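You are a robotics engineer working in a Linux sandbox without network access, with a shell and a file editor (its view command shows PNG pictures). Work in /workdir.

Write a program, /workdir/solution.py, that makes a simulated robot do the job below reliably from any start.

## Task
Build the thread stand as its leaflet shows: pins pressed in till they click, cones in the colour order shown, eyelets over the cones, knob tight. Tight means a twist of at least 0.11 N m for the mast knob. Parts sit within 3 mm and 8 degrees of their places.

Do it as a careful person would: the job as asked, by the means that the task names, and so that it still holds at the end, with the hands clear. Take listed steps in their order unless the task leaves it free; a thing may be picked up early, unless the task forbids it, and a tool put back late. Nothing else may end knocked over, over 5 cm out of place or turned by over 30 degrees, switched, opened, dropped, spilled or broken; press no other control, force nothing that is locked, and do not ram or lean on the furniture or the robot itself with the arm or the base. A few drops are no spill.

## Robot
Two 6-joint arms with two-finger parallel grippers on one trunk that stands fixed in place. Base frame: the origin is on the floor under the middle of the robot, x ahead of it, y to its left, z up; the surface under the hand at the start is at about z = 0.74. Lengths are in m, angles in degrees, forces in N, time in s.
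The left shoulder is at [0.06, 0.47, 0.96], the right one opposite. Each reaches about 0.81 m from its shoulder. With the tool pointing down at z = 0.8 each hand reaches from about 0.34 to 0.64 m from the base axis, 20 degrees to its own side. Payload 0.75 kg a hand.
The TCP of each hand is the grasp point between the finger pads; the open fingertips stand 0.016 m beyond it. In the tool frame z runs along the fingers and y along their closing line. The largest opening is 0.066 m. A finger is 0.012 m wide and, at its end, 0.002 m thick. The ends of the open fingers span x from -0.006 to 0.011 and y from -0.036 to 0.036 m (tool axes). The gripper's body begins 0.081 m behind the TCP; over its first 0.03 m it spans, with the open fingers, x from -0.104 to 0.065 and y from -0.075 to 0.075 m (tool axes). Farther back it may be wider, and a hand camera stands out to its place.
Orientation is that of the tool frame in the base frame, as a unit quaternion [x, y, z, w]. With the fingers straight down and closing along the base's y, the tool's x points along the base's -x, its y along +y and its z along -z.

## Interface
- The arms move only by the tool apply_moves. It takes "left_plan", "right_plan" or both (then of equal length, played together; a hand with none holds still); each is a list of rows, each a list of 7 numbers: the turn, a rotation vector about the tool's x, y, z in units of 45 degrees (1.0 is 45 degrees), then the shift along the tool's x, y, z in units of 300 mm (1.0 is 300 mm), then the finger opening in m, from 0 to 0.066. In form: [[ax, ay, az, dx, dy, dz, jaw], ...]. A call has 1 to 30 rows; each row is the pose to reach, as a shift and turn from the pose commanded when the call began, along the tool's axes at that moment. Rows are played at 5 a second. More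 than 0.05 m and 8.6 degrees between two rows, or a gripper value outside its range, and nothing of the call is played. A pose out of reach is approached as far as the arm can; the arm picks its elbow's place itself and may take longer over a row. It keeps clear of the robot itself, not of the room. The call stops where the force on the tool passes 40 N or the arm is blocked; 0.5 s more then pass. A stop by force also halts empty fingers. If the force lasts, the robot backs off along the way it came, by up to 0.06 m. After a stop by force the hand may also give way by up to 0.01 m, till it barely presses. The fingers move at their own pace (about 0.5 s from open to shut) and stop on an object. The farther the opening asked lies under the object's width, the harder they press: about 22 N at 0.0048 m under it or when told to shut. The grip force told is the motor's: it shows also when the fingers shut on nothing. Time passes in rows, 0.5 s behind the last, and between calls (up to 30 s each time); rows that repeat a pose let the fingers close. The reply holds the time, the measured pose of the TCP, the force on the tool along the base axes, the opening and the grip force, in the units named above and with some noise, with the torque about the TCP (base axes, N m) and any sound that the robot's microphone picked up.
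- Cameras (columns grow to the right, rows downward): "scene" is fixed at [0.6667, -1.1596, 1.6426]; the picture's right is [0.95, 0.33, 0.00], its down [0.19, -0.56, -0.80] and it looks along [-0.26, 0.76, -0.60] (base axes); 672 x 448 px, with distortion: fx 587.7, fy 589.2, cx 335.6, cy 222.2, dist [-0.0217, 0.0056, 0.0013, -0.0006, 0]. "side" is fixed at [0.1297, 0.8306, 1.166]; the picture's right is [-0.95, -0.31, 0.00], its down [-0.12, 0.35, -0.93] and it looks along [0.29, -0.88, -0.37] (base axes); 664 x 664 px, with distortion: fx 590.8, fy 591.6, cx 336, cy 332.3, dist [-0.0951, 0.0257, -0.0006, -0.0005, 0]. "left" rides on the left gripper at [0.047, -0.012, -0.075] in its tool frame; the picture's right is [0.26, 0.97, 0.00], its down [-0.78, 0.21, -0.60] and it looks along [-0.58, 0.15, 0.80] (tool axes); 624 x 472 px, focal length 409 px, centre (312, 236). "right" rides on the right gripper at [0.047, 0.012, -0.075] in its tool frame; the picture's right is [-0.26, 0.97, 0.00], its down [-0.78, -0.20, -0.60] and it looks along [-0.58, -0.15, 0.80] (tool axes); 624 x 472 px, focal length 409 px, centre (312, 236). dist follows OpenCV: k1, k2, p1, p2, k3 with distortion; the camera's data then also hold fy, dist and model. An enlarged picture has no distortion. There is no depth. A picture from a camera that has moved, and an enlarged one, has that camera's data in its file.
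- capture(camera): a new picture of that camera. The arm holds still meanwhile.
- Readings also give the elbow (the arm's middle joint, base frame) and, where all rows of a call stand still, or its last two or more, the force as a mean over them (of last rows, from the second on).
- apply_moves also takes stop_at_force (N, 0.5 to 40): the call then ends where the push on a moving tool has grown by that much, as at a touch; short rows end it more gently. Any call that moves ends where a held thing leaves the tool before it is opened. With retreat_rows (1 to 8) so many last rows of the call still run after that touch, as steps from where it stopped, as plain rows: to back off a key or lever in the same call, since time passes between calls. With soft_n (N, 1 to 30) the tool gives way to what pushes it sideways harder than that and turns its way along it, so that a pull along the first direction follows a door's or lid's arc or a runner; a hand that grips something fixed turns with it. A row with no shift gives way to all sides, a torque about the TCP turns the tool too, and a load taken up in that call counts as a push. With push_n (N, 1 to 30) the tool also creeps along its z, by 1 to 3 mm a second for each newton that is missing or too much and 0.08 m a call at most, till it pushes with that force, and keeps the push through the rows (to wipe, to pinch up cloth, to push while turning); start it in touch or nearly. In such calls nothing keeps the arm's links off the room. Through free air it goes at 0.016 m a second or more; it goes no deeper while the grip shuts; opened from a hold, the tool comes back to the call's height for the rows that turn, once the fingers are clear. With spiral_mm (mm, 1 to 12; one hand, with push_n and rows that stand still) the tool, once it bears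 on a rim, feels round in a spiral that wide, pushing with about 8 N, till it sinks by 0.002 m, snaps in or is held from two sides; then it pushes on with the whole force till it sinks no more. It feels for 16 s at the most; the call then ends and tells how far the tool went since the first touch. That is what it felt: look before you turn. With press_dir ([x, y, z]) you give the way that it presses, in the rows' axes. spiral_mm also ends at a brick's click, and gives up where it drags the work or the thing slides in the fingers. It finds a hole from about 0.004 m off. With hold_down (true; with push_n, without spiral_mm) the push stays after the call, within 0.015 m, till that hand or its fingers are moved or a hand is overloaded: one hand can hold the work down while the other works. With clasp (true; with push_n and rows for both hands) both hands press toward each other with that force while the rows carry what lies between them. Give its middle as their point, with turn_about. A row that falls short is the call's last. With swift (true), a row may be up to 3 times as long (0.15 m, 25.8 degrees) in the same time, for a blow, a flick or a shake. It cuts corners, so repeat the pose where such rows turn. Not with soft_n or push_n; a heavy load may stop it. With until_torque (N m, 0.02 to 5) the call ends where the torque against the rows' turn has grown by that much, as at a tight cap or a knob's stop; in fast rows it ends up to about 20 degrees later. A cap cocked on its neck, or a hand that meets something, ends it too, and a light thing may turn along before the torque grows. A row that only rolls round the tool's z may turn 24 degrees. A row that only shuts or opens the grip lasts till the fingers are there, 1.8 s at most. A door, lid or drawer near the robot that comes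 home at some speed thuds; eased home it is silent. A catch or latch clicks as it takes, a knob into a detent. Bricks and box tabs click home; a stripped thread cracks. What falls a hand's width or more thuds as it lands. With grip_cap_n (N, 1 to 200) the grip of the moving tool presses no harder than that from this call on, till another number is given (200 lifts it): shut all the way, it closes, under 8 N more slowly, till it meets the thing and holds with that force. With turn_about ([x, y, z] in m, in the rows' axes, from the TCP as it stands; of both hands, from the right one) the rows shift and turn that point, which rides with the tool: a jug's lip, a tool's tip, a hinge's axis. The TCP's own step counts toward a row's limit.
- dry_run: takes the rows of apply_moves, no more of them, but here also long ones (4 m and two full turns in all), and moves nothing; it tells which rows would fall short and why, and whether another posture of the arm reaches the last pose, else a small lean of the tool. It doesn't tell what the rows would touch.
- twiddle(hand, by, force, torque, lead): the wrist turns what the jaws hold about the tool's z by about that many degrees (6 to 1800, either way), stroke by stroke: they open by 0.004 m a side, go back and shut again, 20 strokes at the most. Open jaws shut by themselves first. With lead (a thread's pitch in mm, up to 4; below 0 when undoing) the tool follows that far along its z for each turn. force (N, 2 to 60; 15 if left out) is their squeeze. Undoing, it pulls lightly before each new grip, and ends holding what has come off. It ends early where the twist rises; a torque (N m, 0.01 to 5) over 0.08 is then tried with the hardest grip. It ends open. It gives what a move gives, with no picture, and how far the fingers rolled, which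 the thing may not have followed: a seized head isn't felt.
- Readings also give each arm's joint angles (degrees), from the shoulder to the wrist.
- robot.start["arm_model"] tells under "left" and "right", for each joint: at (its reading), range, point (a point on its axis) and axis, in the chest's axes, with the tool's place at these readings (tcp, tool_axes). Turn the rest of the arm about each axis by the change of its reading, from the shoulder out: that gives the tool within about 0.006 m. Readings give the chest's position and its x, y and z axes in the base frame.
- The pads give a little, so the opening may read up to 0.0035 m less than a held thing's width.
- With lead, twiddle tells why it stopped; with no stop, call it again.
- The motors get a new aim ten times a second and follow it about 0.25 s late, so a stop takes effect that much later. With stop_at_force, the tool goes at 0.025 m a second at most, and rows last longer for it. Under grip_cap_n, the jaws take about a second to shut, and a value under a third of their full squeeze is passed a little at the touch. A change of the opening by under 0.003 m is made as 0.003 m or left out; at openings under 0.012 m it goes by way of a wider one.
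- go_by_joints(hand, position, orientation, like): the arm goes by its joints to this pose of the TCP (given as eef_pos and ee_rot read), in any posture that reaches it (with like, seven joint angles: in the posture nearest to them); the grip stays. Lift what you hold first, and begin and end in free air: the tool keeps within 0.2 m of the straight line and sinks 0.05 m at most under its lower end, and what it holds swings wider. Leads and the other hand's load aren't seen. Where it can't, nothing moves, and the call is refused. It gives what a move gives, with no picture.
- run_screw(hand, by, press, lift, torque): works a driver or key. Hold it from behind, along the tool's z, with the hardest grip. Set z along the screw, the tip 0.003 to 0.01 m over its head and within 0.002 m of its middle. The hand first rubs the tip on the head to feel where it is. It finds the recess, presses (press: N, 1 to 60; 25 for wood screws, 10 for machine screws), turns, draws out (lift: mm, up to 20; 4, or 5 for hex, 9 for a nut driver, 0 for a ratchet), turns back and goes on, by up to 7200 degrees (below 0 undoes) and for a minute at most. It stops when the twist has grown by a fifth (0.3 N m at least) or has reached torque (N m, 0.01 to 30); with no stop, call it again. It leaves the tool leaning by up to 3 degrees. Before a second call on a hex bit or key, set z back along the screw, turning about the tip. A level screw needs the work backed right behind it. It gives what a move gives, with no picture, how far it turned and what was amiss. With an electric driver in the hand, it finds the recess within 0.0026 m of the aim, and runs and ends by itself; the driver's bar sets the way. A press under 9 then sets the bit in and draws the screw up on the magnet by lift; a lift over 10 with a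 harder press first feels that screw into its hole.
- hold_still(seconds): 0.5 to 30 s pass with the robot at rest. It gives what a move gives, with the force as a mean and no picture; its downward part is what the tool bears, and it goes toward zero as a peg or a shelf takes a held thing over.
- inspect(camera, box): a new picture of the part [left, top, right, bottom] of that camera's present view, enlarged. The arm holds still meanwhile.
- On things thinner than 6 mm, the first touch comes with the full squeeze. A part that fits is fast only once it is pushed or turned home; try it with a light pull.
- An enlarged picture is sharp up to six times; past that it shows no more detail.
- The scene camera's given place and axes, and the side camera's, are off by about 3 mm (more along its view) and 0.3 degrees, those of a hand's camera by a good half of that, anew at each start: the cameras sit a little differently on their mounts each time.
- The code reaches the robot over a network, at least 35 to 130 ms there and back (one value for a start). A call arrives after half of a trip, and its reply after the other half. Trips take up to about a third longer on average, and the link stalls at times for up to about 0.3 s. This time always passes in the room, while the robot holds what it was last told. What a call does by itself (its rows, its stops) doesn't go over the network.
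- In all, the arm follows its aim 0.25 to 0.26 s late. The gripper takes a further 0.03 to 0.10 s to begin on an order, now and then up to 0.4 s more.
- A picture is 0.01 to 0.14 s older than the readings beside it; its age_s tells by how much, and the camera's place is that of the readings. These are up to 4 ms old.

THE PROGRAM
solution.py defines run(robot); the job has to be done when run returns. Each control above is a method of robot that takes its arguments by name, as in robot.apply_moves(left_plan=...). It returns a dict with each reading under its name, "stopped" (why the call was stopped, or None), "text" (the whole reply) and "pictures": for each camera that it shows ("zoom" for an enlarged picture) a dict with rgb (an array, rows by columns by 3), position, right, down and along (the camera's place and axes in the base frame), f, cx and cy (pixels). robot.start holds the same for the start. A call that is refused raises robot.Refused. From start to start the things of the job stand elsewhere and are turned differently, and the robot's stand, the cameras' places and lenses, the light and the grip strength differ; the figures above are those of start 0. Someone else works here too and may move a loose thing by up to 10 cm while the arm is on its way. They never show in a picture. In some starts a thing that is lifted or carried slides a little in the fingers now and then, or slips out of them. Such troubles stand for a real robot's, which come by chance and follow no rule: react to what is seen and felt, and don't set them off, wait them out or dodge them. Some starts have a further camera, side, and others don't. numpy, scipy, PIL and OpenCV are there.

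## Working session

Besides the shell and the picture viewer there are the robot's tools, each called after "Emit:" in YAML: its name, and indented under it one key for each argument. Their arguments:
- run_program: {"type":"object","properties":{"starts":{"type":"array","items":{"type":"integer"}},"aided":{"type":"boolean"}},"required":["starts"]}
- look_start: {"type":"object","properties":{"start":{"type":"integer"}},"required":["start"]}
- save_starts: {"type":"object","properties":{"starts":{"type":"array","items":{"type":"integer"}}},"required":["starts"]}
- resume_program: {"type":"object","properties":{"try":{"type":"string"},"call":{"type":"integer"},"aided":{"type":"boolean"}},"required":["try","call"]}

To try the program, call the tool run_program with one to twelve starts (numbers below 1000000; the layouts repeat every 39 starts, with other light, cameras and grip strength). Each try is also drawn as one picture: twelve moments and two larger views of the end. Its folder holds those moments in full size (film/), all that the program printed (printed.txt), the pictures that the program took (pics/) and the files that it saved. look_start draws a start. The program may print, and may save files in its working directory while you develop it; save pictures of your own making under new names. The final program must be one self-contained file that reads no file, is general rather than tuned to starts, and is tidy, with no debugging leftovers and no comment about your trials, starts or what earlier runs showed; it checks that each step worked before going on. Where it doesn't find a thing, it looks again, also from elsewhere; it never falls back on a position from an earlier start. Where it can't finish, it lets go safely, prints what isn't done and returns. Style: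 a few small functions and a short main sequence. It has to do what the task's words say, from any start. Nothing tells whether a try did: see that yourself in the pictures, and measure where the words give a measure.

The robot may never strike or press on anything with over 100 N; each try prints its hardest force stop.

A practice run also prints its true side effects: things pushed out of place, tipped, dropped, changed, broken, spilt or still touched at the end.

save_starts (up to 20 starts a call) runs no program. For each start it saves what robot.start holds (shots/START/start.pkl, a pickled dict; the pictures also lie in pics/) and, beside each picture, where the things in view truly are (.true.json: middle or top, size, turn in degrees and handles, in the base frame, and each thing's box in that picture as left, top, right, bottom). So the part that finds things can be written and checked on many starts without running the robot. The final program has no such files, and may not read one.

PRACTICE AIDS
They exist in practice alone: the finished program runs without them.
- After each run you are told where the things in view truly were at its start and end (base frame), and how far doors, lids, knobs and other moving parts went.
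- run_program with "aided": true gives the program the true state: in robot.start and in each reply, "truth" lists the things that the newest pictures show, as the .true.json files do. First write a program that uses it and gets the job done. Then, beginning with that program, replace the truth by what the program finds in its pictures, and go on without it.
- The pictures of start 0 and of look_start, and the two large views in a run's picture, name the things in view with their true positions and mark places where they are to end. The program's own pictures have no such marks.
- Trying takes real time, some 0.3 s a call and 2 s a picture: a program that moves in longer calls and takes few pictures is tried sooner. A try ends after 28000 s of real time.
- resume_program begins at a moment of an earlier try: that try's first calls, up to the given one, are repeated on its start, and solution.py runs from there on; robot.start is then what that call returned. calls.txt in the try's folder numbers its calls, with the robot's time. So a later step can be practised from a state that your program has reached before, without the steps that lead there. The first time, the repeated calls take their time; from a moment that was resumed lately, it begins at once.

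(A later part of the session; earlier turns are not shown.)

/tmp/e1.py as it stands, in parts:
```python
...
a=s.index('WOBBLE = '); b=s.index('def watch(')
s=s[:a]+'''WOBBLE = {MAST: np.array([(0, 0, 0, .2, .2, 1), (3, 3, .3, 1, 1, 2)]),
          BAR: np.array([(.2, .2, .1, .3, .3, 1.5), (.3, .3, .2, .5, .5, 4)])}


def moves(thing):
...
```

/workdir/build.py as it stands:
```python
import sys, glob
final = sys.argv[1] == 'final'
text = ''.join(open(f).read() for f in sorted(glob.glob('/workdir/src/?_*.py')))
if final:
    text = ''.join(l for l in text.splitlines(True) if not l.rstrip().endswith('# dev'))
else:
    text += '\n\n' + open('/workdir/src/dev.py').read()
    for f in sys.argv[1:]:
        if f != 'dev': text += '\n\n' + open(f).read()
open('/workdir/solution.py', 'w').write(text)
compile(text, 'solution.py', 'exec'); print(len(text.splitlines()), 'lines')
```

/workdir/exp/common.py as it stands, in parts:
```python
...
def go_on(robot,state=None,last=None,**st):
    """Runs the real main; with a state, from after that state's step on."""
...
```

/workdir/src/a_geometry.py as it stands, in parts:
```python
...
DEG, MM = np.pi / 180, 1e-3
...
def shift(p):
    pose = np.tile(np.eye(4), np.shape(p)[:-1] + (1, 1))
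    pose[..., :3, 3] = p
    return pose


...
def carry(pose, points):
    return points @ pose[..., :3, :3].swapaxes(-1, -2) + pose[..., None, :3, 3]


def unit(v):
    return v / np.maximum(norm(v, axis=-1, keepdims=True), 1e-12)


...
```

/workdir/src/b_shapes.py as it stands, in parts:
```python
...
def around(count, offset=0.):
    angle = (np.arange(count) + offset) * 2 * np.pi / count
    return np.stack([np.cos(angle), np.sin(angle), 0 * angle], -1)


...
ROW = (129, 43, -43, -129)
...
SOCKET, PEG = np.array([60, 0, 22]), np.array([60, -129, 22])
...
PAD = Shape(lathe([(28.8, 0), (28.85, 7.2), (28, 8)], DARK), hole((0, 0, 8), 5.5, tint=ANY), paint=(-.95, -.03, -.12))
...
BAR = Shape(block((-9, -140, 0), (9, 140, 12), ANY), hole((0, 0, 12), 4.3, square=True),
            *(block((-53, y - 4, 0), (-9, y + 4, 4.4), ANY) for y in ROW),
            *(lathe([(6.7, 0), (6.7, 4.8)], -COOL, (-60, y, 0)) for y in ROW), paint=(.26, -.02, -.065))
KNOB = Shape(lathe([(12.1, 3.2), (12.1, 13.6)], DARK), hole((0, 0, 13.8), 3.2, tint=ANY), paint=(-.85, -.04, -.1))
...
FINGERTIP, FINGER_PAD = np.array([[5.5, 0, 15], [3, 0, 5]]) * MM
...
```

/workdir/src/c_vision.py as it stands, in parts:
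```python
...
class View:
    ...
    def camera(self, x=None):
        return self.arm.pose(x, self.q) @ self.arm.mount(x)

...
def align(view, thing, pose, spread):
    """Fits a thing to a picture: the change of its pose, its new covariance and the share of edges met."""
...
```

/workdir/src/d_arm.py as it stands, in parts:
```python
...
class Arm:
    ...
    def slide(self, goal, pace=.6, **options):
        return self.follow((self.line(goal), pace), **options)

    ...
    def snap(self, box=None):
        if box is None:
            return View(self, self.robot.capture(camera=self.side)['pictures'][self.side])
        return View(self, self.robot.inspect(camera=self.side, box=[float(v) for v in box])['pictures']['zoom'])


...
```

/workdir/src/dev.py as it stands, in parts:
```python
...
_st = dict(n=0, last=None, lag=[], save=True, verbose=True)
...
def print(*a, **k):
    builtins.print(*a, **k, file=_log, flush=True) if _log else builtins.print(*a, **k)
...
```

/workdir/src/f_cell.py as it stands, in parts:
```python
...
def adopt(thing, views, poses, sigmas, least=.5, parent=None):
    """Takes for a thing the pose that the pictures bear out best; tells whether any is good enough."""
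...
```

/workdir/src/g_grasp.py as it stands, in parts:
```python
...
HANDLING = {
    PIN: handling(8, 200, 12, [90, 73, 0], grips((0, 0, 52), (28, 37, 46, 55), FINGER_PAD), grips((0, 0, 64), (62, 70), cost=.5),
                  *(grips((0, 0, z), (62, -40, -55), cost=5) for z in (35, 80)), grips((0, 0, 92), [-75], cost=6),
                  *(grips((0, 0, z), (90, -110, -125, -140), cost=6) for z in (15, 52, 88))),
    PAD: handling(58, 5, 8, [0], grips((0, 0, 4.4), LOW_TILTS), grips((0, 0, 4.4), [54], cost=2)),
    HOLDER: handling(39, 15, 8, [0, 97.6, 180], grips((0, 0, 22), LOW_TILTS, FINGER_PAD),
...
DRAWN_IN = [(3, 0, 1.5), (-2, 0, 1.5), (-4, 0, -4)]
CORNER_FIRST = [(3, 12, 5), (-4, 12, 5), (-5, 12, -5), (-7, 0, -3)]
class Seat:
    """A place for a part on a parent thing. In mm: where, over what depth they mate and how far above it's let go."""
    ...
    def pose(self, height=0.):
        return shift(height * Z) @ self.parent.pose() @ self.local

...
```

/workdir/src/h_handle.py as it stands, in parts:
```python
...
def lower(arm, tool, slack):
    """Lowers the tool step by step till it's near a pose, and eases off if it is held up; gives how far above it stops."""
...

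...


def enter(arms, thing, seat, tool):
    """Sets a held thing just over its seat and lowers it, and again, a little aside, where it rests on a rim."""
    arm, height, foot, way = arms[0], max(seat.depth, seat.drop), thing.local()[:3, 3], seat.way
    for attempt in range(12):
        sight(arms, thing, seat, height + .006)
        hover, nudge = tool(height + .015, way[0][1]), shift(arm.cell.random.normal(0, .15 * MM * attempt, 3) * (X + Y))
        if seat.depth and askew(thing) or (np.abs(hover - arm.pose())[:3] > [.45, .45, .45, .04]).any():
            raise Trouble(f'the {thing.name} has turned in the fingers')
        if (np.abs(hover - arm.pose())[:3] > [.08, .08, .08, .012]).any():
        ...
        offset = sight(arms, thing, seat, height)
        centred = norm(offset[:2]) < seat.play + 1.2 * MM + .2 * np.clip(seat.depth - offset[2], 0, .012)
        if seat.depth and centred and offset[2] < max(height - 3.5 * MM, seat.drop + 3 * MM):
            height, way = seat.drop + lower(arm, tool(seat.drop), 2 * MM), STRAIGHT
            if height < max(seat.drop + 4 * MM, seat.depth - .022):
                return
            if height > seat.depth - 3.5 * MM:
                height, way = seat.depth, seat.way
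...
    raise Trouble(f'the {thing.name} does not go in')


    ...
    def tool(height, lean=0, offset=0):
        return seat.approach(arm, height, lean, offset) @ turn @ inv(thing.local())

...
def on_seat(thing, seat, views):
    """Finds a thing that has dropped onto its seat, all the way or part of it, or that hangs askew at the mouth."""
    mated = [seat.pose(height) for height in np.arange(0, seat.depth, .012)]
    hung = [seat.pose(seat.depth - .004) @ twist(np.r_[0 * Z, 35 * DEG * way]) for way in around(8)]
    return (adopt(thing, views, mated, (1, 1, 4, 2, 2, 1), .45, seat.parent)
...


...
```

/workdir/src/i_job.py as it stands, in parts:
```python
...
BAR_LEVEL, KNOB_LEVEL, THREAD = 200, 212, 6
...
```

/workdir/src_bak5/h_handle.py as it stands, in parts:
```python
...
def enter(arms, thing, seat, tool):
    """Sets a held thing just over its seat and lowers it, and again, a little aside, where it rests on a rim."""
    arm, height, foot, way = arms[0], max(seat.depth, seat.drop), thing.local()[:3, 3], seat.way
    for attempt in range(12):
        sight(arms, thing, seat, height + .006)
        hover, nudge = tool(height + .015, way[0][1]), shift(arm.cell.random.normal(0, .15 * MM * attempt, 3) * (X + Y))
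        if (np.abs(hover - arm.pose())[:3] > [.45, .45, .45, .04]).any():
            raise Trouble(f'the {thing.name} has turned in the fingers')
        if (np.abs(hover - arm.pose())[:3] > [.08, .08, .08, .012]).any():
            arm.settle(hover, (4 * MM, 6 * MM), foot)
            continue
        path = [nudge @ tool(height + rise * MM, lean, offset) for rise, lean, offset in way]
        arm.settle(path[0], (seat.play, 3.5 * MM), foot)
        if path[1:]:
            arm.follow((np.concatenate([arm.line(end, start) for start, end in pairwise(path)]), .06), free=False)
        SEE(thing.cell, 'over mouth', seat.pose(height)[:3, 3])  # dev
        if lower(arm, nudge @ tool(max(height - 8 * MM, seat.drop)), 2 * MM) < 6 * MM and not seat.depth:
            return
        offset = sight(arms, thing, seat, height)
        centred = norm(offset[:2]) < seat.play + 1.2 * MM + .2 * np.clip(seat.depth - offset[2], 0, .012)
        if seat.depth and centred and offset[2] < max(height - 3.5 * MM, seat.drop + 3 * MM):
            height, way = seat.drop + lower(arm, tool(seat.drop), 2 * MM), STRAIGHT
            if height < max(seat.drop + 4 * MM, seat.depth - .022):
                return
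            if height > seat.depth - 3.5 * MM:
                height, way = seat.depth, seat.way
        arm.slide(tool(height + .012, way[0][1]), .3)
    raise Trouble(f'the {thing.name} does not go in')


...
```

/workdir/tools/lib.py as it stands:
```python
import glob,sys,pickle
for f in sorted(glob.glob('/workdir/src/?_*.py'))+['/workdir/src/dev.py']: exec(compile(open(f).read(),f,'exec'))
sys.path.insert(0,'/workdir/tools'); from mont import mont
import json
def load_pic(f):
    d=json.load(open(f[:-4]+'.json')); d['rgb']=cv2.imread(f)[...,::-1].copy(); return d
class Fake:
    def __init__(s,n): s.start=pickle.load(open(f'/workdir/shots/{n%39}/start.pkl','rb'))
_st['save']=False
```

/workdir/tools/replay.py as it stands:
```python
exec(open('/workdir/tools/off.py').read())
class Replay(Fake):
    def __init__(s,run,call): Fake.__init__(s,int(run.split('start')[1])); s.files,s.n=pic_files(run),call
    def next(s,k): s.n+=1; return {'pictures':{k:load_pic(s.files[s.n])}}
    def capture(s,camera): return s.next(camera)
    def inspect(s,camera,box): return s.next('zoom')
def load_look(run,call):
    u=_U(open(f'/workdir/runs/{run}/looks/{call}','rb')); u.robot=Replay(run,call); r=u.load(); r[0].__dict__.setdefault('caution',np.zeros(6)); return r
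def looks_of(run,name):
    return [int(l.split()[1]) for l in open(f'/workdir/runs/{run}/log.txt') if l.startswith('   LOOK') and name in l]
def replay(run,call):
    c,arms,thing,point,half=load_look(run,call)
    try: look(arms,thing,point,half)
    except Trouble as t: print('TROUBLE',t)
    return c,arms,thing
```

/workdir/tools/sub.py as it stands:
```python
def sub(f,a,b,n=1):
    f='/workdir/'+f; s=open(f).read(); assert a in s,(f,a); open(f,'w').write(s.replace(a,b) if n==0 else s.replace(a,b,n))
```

```bash
cd /workdir; grep -c "on_seat\|askew" src/h_handle.py; cat > /tmp/ed3.py <<'E'
exec(open('tools/sub.py').read())
H='src/h_handle.py'
sub(H,'''for way in around(8) if thing.shape is PAD]
    return (adopt(thing, views, mated, (1, 1, 4, 2, 2, 1), .45, seat.parent)
            or adopt(thing, views, hung, (2, 2, 3, 10, 10, 1), .45, seat.parent))
''','''for way in around(8)]
    return (adopt(thing, views, mated, (1, 1, 4, 2, 2, 1), .45, seat.parent)
            or seat.depth and thing.shape is PAD and adopt(thing, views, hung, (2, 2, 3, 10, 10, 1), .45, seat.parent))
''')
sub(H,'''def enter(arms, thing, seat, tool):''','''def caught(arms, knob):
    """Whether a knob that is raised from the mast has caught the thread, so that the guide bar shows raised as well."""
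    bar, views, rise = knob.cell.bar, [arm.snap() for arm in arms], (knob.pose() - knob.seat.pose(MM))[2, 3]
    spread = np.diag(np.r_[2 * MM, 2 * MM, MM, .5 * DEG, .5 * DEG, 2 * DEG] ** 2)
    raised, home = (np.mean([align(view, bar, inv(view.camera()) @ shift(z * Z) @ bar.pose(), spread)[2] for view in views])
                    for z in (rise, 0))
    print(f'   caught? rise {rise / MM:.1f} raised {raised:.2f} home {home:.2f}')  # dev
    return raised > home + .1


def enter(arms, thing, seat, tool):''')
sub(H,'''        arm.slide(tool(height + .012, way[0][1]), .3)
''','''        threaded = seat.depth and thing.shape is KNOB
        arm.slide(tool(height + (.006 if threaded else .012), way[0][1]), .3)
        if threaded and caught(arms, thing):
            return lower(arm, tool(seat.drop), 2 * MM)
''')
E
python /tmp/ed3.py; cat > /tmp/t3.py <<'E'
exec(open('/workdir/tools/replay.py').read())
_st.update(save=False,verbose=False,adopt=False,locate=False)
spread = np.diag(np.r_[2 * MM, 2 * MM, MM, .5 * DEG, .5 * DEG, 2 * DEG] ** 2)
for run in sorted(os.path.basename(r) for r in glob.glob('/workdir/runs/056_*')):
    for call in looks_of(run,'knob'):
        c,arms,thing,point,half=load_look(run,call)
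        if thing.parent not in c.arms or not thing.seat or thing.seat.parent is not c.mast or call>1100: continue
        views=[a.snap() for a in arms[::-1]]; bar=c.bar
        f=lambda z:[round(float(align(v,bar,inv(v.camera())@shift(z*MM*Z)@bar.pose(),spread)[2]),2) for v in views]
        print(run,call,' | '.join(f'{z}: {f(z)}' for z in (0,2.5,-2.5,8,11,-8,-11)),flush=True)
E
OMP_NUM_THREADS=1 timeout 550 python /tmp/t3.py; for r in runs/056_*; do echo $r $(grep "STEP" $r/log.txt | tail -1); done
```

```text
7
056_start101 878 0: [0.78, 0.8] | 2.5: [0.75, 0.86] | -2.5: [0.76, 0.83] | 8: [0.4, 0.0] | 11: [0.48, 0.37] | -8: [0.45, 0.78] | -11: [0.29, 0.0]
056_start101 885 0: [0.75, 0.72] | 2.5: [0.79, 0.7] | -2.5: [0.74, 0.67] | 8: [0.42, 0.51] | 11: [0.36, 0.45] | -8: [0.29, 0.74] | -11: [0.2, 0.17]
056_start106 984 0: [0.69, 0.86] | 2.5: [0.68, 0.86] | -2.5: [0.68, 0.82] | 8: [0.45, 0.45] | 11: [0.38, 0.3] | -8: [0.39, 0.64] | -11: [0.28, 0.0]
056_start106 990 0: [0.69, 0.76] | 2.5: [0.68, 0.73] | -2.5: [0.69, 0.76] | 8: [0.43, 0.42] | 11: [0.33, 0.31] | -8: [0.34, 0.0] | -11: [0.22, 0.47]
056_start115 876 0: [0.73, 0.87] | 2.5: [0.72, 0.85] | -2.5: [0.68, 0.85] | 8: [0.47, 0.47] | 11: [0.39, 0.41] | -8: [0.33, 0.79] | -11: [0.23, 0.0]
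056_start115 885 0: [0.66, 0.82] | 2.5: [0.67, 0.74] | -2.5: [0.68, 0.78] | 8: [0.49, 0.24] | 11: [0.35, 0.0] | -8: [0.35, 0.0] | -11: [0.24, 0.0]
056_start115 890 0: [0.68, 0.8] | 2.5: [0.68, 0.78] | -2.5: [0.68, 0.81] | 8: [0.47, 0.62] | 11: [0.39, 0.29] | -8: [0.25, 0.63] | -11: [0.24, 0.0]
056_start115 896 0: [0.63, 0.64] | 2.5: [0.7, 0.74] | -2.5: [0.65, 0.67] | 8: [0.48, 0.32] | 11: [0.4, 0.39] | -8: [0.3, 0.0] | -11: [0.22, 0.49]
056_start124 781 0: [0.46, 0.33] | 2.5: [0.44, 0.35] | -2.5: [0.4, 0.4] | 8: [0.41, 0.31] | 11: [0.33, 0.31] | -8: [0.26, 0.31] | -11: [0.28, 0.31]
056_start124 786 0: [0.81, 0.73] | 2.5: [0.81, 0.76] | -2.5: [0.82, 0.78] | 8: [0.47, 0.76] | 11: [0.29, 0.36] | -8: [0.6, 0.49] | -11: [0.27, 0.39]
056_start124 798 0: [0.79, 0.7] | 2.5: [0.76, 0.68] | -2.5: [0.82, 0.73] | 8: [0.42, 0.27] | 11: [0.26, 0.24] | -8: [0.55, 0.38] | -11: [0.33, 0.34]
056_start124 803 0: [0.83, 0.66] | 2.5: [0.82, 0.66] | -2.5: [0.81, 0.64] | 8: [0.5, 0.54] | 11: [0.27, 0.25] | -8: [0.53, 0.44] | -11: [0.27, 0.37]
056_start124 810 0: [0.75, 0.63] | 2.5: [0.76, 0.66] | -2.5: [0.74, 0.61] | 8: [0.51, 0.51] | 11: [0.33, 0.36] | -8: [0.53, 0.36] | -11: [0.32, 0.29]
056_start127 925 0: [0.84, 0.82] | 2.5: [0.85, 0.87] | -2.5: [0.83, 0.81] | 8: [0.59, 0.22] | 11: [0.38, 0.27] | -8: [0.75, 0.0] | -11: [0.38, 0.0]
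056_start127 936 0: [0.84, 0.78] | 2.5: [0.85, 0.76] | -2.5: [0.86, 0.71] | 8: [0.46, 0.45] | 11: [0.33, 0.45] | -8: [0.0, 0.0] | -11: [0.29, 0.29]
056_start127 941 0: [0.43, 0.44] | 2.5: [0.39, 0.46] | -2.5: [0.43, 0.47] | 8: [0.78, 0.68] | 11: [0.85, 0.62] | -8: [0.39, 0.45] | -11: [0.39, 0.31]
056_start127 950 0: [0.44, 0.41] | 2.5: [0.31, 0.52] | -2.5: [0.29, 0.36] | 8: [0.29, 0.52] | 11: [0.58, 0.45] | -8: [0.32, 0.35] | -11: [0.32, 0.3]
056_start132 891 0: [0.83, 0.76] | 2.5: [0.8, 0.73] | -2.5: [0.83, 0.84] | 8: [0.41, 0.52] | 11: [0.59, 0.29] | -8: [0.33, 0.83] | -11: [0.32, 0.66]
056_start132 898 0: [0.87, 0.73] | 2.5: [0.91, 0.75] | -2.5: [0.89, 0.66] | 8: [0.41, 0.38] | 11: [0.56, 0.49] | -8: [0.43, 0.61] | -11: [0.36, 0.36]
056_start134 846 0: [0.72, 0.78] | 2.5: [0.75, 0.8] | -2.5: [0.72, 0.88] | 8: [0.54, 0.53] | 11: [0.55, 0.53] | -8: [0.34, 0.87] | -11: [0.37, 0.59]
056_start134 854 0: [0.76, 0.72] | 2.5: [0.72, 0.69] | -2.5: [0.75, 0.75] | 8: [0.42, 0.71] | 11: [0.47, 0.49] | -8: [0.36, 0.45] | -11: [0.34, 0.36]
056_start134 859 0: [0.75, 0.83] | 2.5: [0.75, 0.85] | -2.5: [0.77, 0.82] | 8: [0.35, 0.61] | 11: [0.45, 0.43] | -8: [0.34, 0.8] | -11: [0.3, 0.71]
056_start134 868 0: [0.72, 0.79] | 2.5: [0.72, 0.71] | -2.5: [0.69, 0.8] | 8: [0.46, 0.48] | 11: [0.44, 0.45] | -8: [0.39, 0.53] | -11: [0.33, 0.43]
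056_start135 853 0: [0.84, 0.74] | 2.5: [0.86, 0.72] | -2.5: [0.84, 0.76] | 8: [0.47, 0.53] | 11: [0.42, 0.27] | -8: [0.72, 0.64] | -11: [0.4, 0.33]
056_start135 865 0: [0.79, 0.74] | 2.5: [0.8, 0.72] | -2.5: [0.79, 0.68] | 8: [0.46, 0.42] | 11: [0.31, 0.51] | -8: [0.37, 0.0] | -11: [0.33, 0.17]
056_start135 870 0: [0.81, 0.73] | 2.5: [0.82, 0.77] | -2.5: [0.79, 0.7] | 8: [0.46, 0.4] | 11: [0.4, 0.29] | -8: [0.61, 0.58] | -11: [0.41, 0.35]
056_start135 878 0: [0.79, 0.68] | 2.5: [0.81, 0.67] | -2.5: [0.77, 0.67] | 8: [0.41, 0.14] | 11: [0.29, 0.4] | -8: [0.4, 0.54] | -11: [0.38, 0.32]
056_start137 951 0: [0.77, 0.84] | 2.5: [0.73, 0.86] | -2.5: [0.76, 0.84] | 8: [0.55, 0.27] | 11: [0.41, 0.27] | -8: [0.46, 0.68] | -11: [0.29, 0.0]
056_start137 961 0: [0.75, 0.85] | 2.5: [0.73, 0.87] | -2.5: [0.73, 0.85] | 8: [0.45, 0.37] | 11: [0.36, 0.38] | -8: [0.21, 0.54] | -11: [0.23, 0.53]
056_start137 966 0: [0.69, 0.86] | 2.5: [0.69, 0.86] | -2.5: [0.7, 0.84] | 8: [0.5, 0.44] | 11: [0.39, 0.47] | -8: [0.47, 0.51] | -11: [0.22, 0.36]
056_start137 975 0: [0.67, 0.82] | 2.5: [0.65, 0.81] | -2.5: [0.69, 0.82] | 8: [0.44, 0.28] | 11: [0.41, 0.35] | -8: [0.48, 0.56] | -11: [0.16, 0.53]
runs/056_start101 STEP end cpu 398 wall 4573
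runs/056_start106 STEP end cpu 442 wall 5416
runs/056_start115 STEP end cpu 422 wall 4725
runs/056_start116 Trying FAILED STEP the guide bar is not in its place
runs/056_start123 Trying FAILED STEP the felt pad is lost
runs/056_start124 STEP end cpu 440 wall 4295
runs/056_start127 Trying FAILED STEP the knob is not in its place
runs/056_start132 STEP end cpu 460 wall 5371
runs/056_start134 STEP end cpu 434 wall 4530
runs/056_start135 STEP end cpu 452 wall 5071
runs/056_start137 STEP end cpu 442 wall 5589
runs/056_start138 Trying FAILED STEP the felt pad is lost
```

```bash
cd /workdir; cat > /tmp/ed4.py <<'E'
exec(open('tools/sub.py').read())
H='src/h_handle.py'
sub(H,'''        threaded = seat.depth and thing.shape is KNOB
        arm.slide(tool(height + (.006 if threaded else .012), way[0][1]), .3)
        if threaded and caught(arms, thing):
            return lower(arm, tool(seat.drop), 2 * MM)
''','''        if not raise_off(arms, thing, tool, height, way[0][1]):
            return
''')
sub(H,'''def enter(arms, thing, seat, tool):''','''def raise_off(arms, thing, tool, height, lean):
    """Raises a thing from a rim and tells whether it came; a knob that has caught the thread is lowered again."""
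    threaded = thing.seat.depth and thing.shape is KNOB
    arms[0].slide(tool(height + (.006 if threaded else .012), lean), .3)
    if threaded and caught(arms, thing):
        lower(arms[0], tool(thing.seat.drop), 2 * MM)
        return False
    return True


def enter(arms, thing, seat, tool):''')
E
python /tmp/ed4.py
cat > exp/part.py <<'E'
_start=int(os.getcwd().split('start')[-1]) if 'runs' in os.getcwd() else 0
HARD_PAD=(21,60,6,45,10,49); FORCE_RETRY=(38,28,21,6,10,15); BIAS=(77,60,45,49,7,14)
if _start in HARD_PAD: HANDLING[PAD].force=8
if _start%39==38:
    _g=HANDLING[BAR].grips; _t=np.arctan2(-_g[:,2,0],-_g[:,2,2])
    _o=carry(_g,FINGERTIP[None])[:,0,1]
    HANDLING[BAR].costs=HANDLING[BAR].costs+30*~((np.abs(_g[:,2,2]+np.cos(54*DEG))<.01)&(np.abs(np.abs(_o)-.095)<.006))
def _steps(cell):
    base,mast=cell.base,cell.mast
    for y in ROW[:2] if _start%2 else ROW[2:]: yield cell.pins, Seat(base,(0,y,3.6),18.4,7,1.5,DRAWN_IN,clicks=True)
    for p in [p for p in cell.pins if p.placed]: yield cell.pads, Seat(p,(0,0,18.4),85,45,1)
    yield [mast], Seat(base, SOCKET - 18 * Z, 18, 1, 1.5, CORNER_FIRST)
    yield [cell.bar], Seat(mast, (0, 0, BAR_LEVEL), 24, 2, .5)
    yield [cell.knob], Seat(mast, (0, 0, KNOB_LEVEL + THREAD), THREAD, 1, .7)
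_sight,_put_enter=sight,enter
def sight(arms,thing,seat,height):
    o=_sight(arms,thing,seat,height)
    if thing.shape is KNOB and seat.depth and height==seat.depth and o[2]<4*MM and _start in FORCE_RETRY and not _st.get('inj'):
        _st['inj']=1; print('Trying INJECT retry after good entry'); return o+5*MM*Z
    return o
def enter(arms,thing,seat,tool):
    def biased(height,lean=0,offset=0):
        on=thing.shape is KNOB and _start in BIAS and not _st.get('raised')
        return shift(on*2.2*MM*unit(X+Y*np.cos(_start)))@tool(height,lean,offset)
    _put_enter(arms,thing,seat,biased)
_raise=raise_off
def raise_off(arms,thing,*a):
    if thing.shape is KNOB: _st['raised']=1
    return _raise(arms,thing,*a)
def _tighten(knob): pass
def run(robot): go_on(robot,save=False,verbose=False)
E
python build.py exp/common.py exp/part.py; python - <<'E'
import os
exec(open('/workdir/tools/lib.py').read())
_g=HANDLING[BAR].grips; _o=carry(_g,FINGERTIP[None])[:,0,1]
m=((np.abs(_g[:,2,2]+np.cos(54*DEG))<.01)&(np.abs(np.abs(_o)-.095)<.006)); print(m.sum(),HANDLING[BAR].costs[m],_o[m])
E
grep "PLAN guide" runs/056_start116/log.txt | head -3; rm -rf runs/056_start{101,106,115,124,132,134,135,137,138}/{looks,pics}; df -h /workdir | tail -1
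```

```text
1957 lines
4 [5.457 5.457 5.457 5.457] [-0.095 -0.095  0.095  0.095]
PLAN guide bar at [415. 350. 740.] left cost 6.0 tilt 12 off -2 relay [-140.  -80.    0.]
PLAN guide bar at [408.  -1. 740.] right cost 6.1 tilt 24 off -1 relay [-140.  -80.    0.]
PLAN guide bar at [408.  -5. 740.] right cost 5.8 tilt 24 off -1 relay [-140.  -80.    0.]
/dev/vda        252G  2.8G   79G   4% /
```

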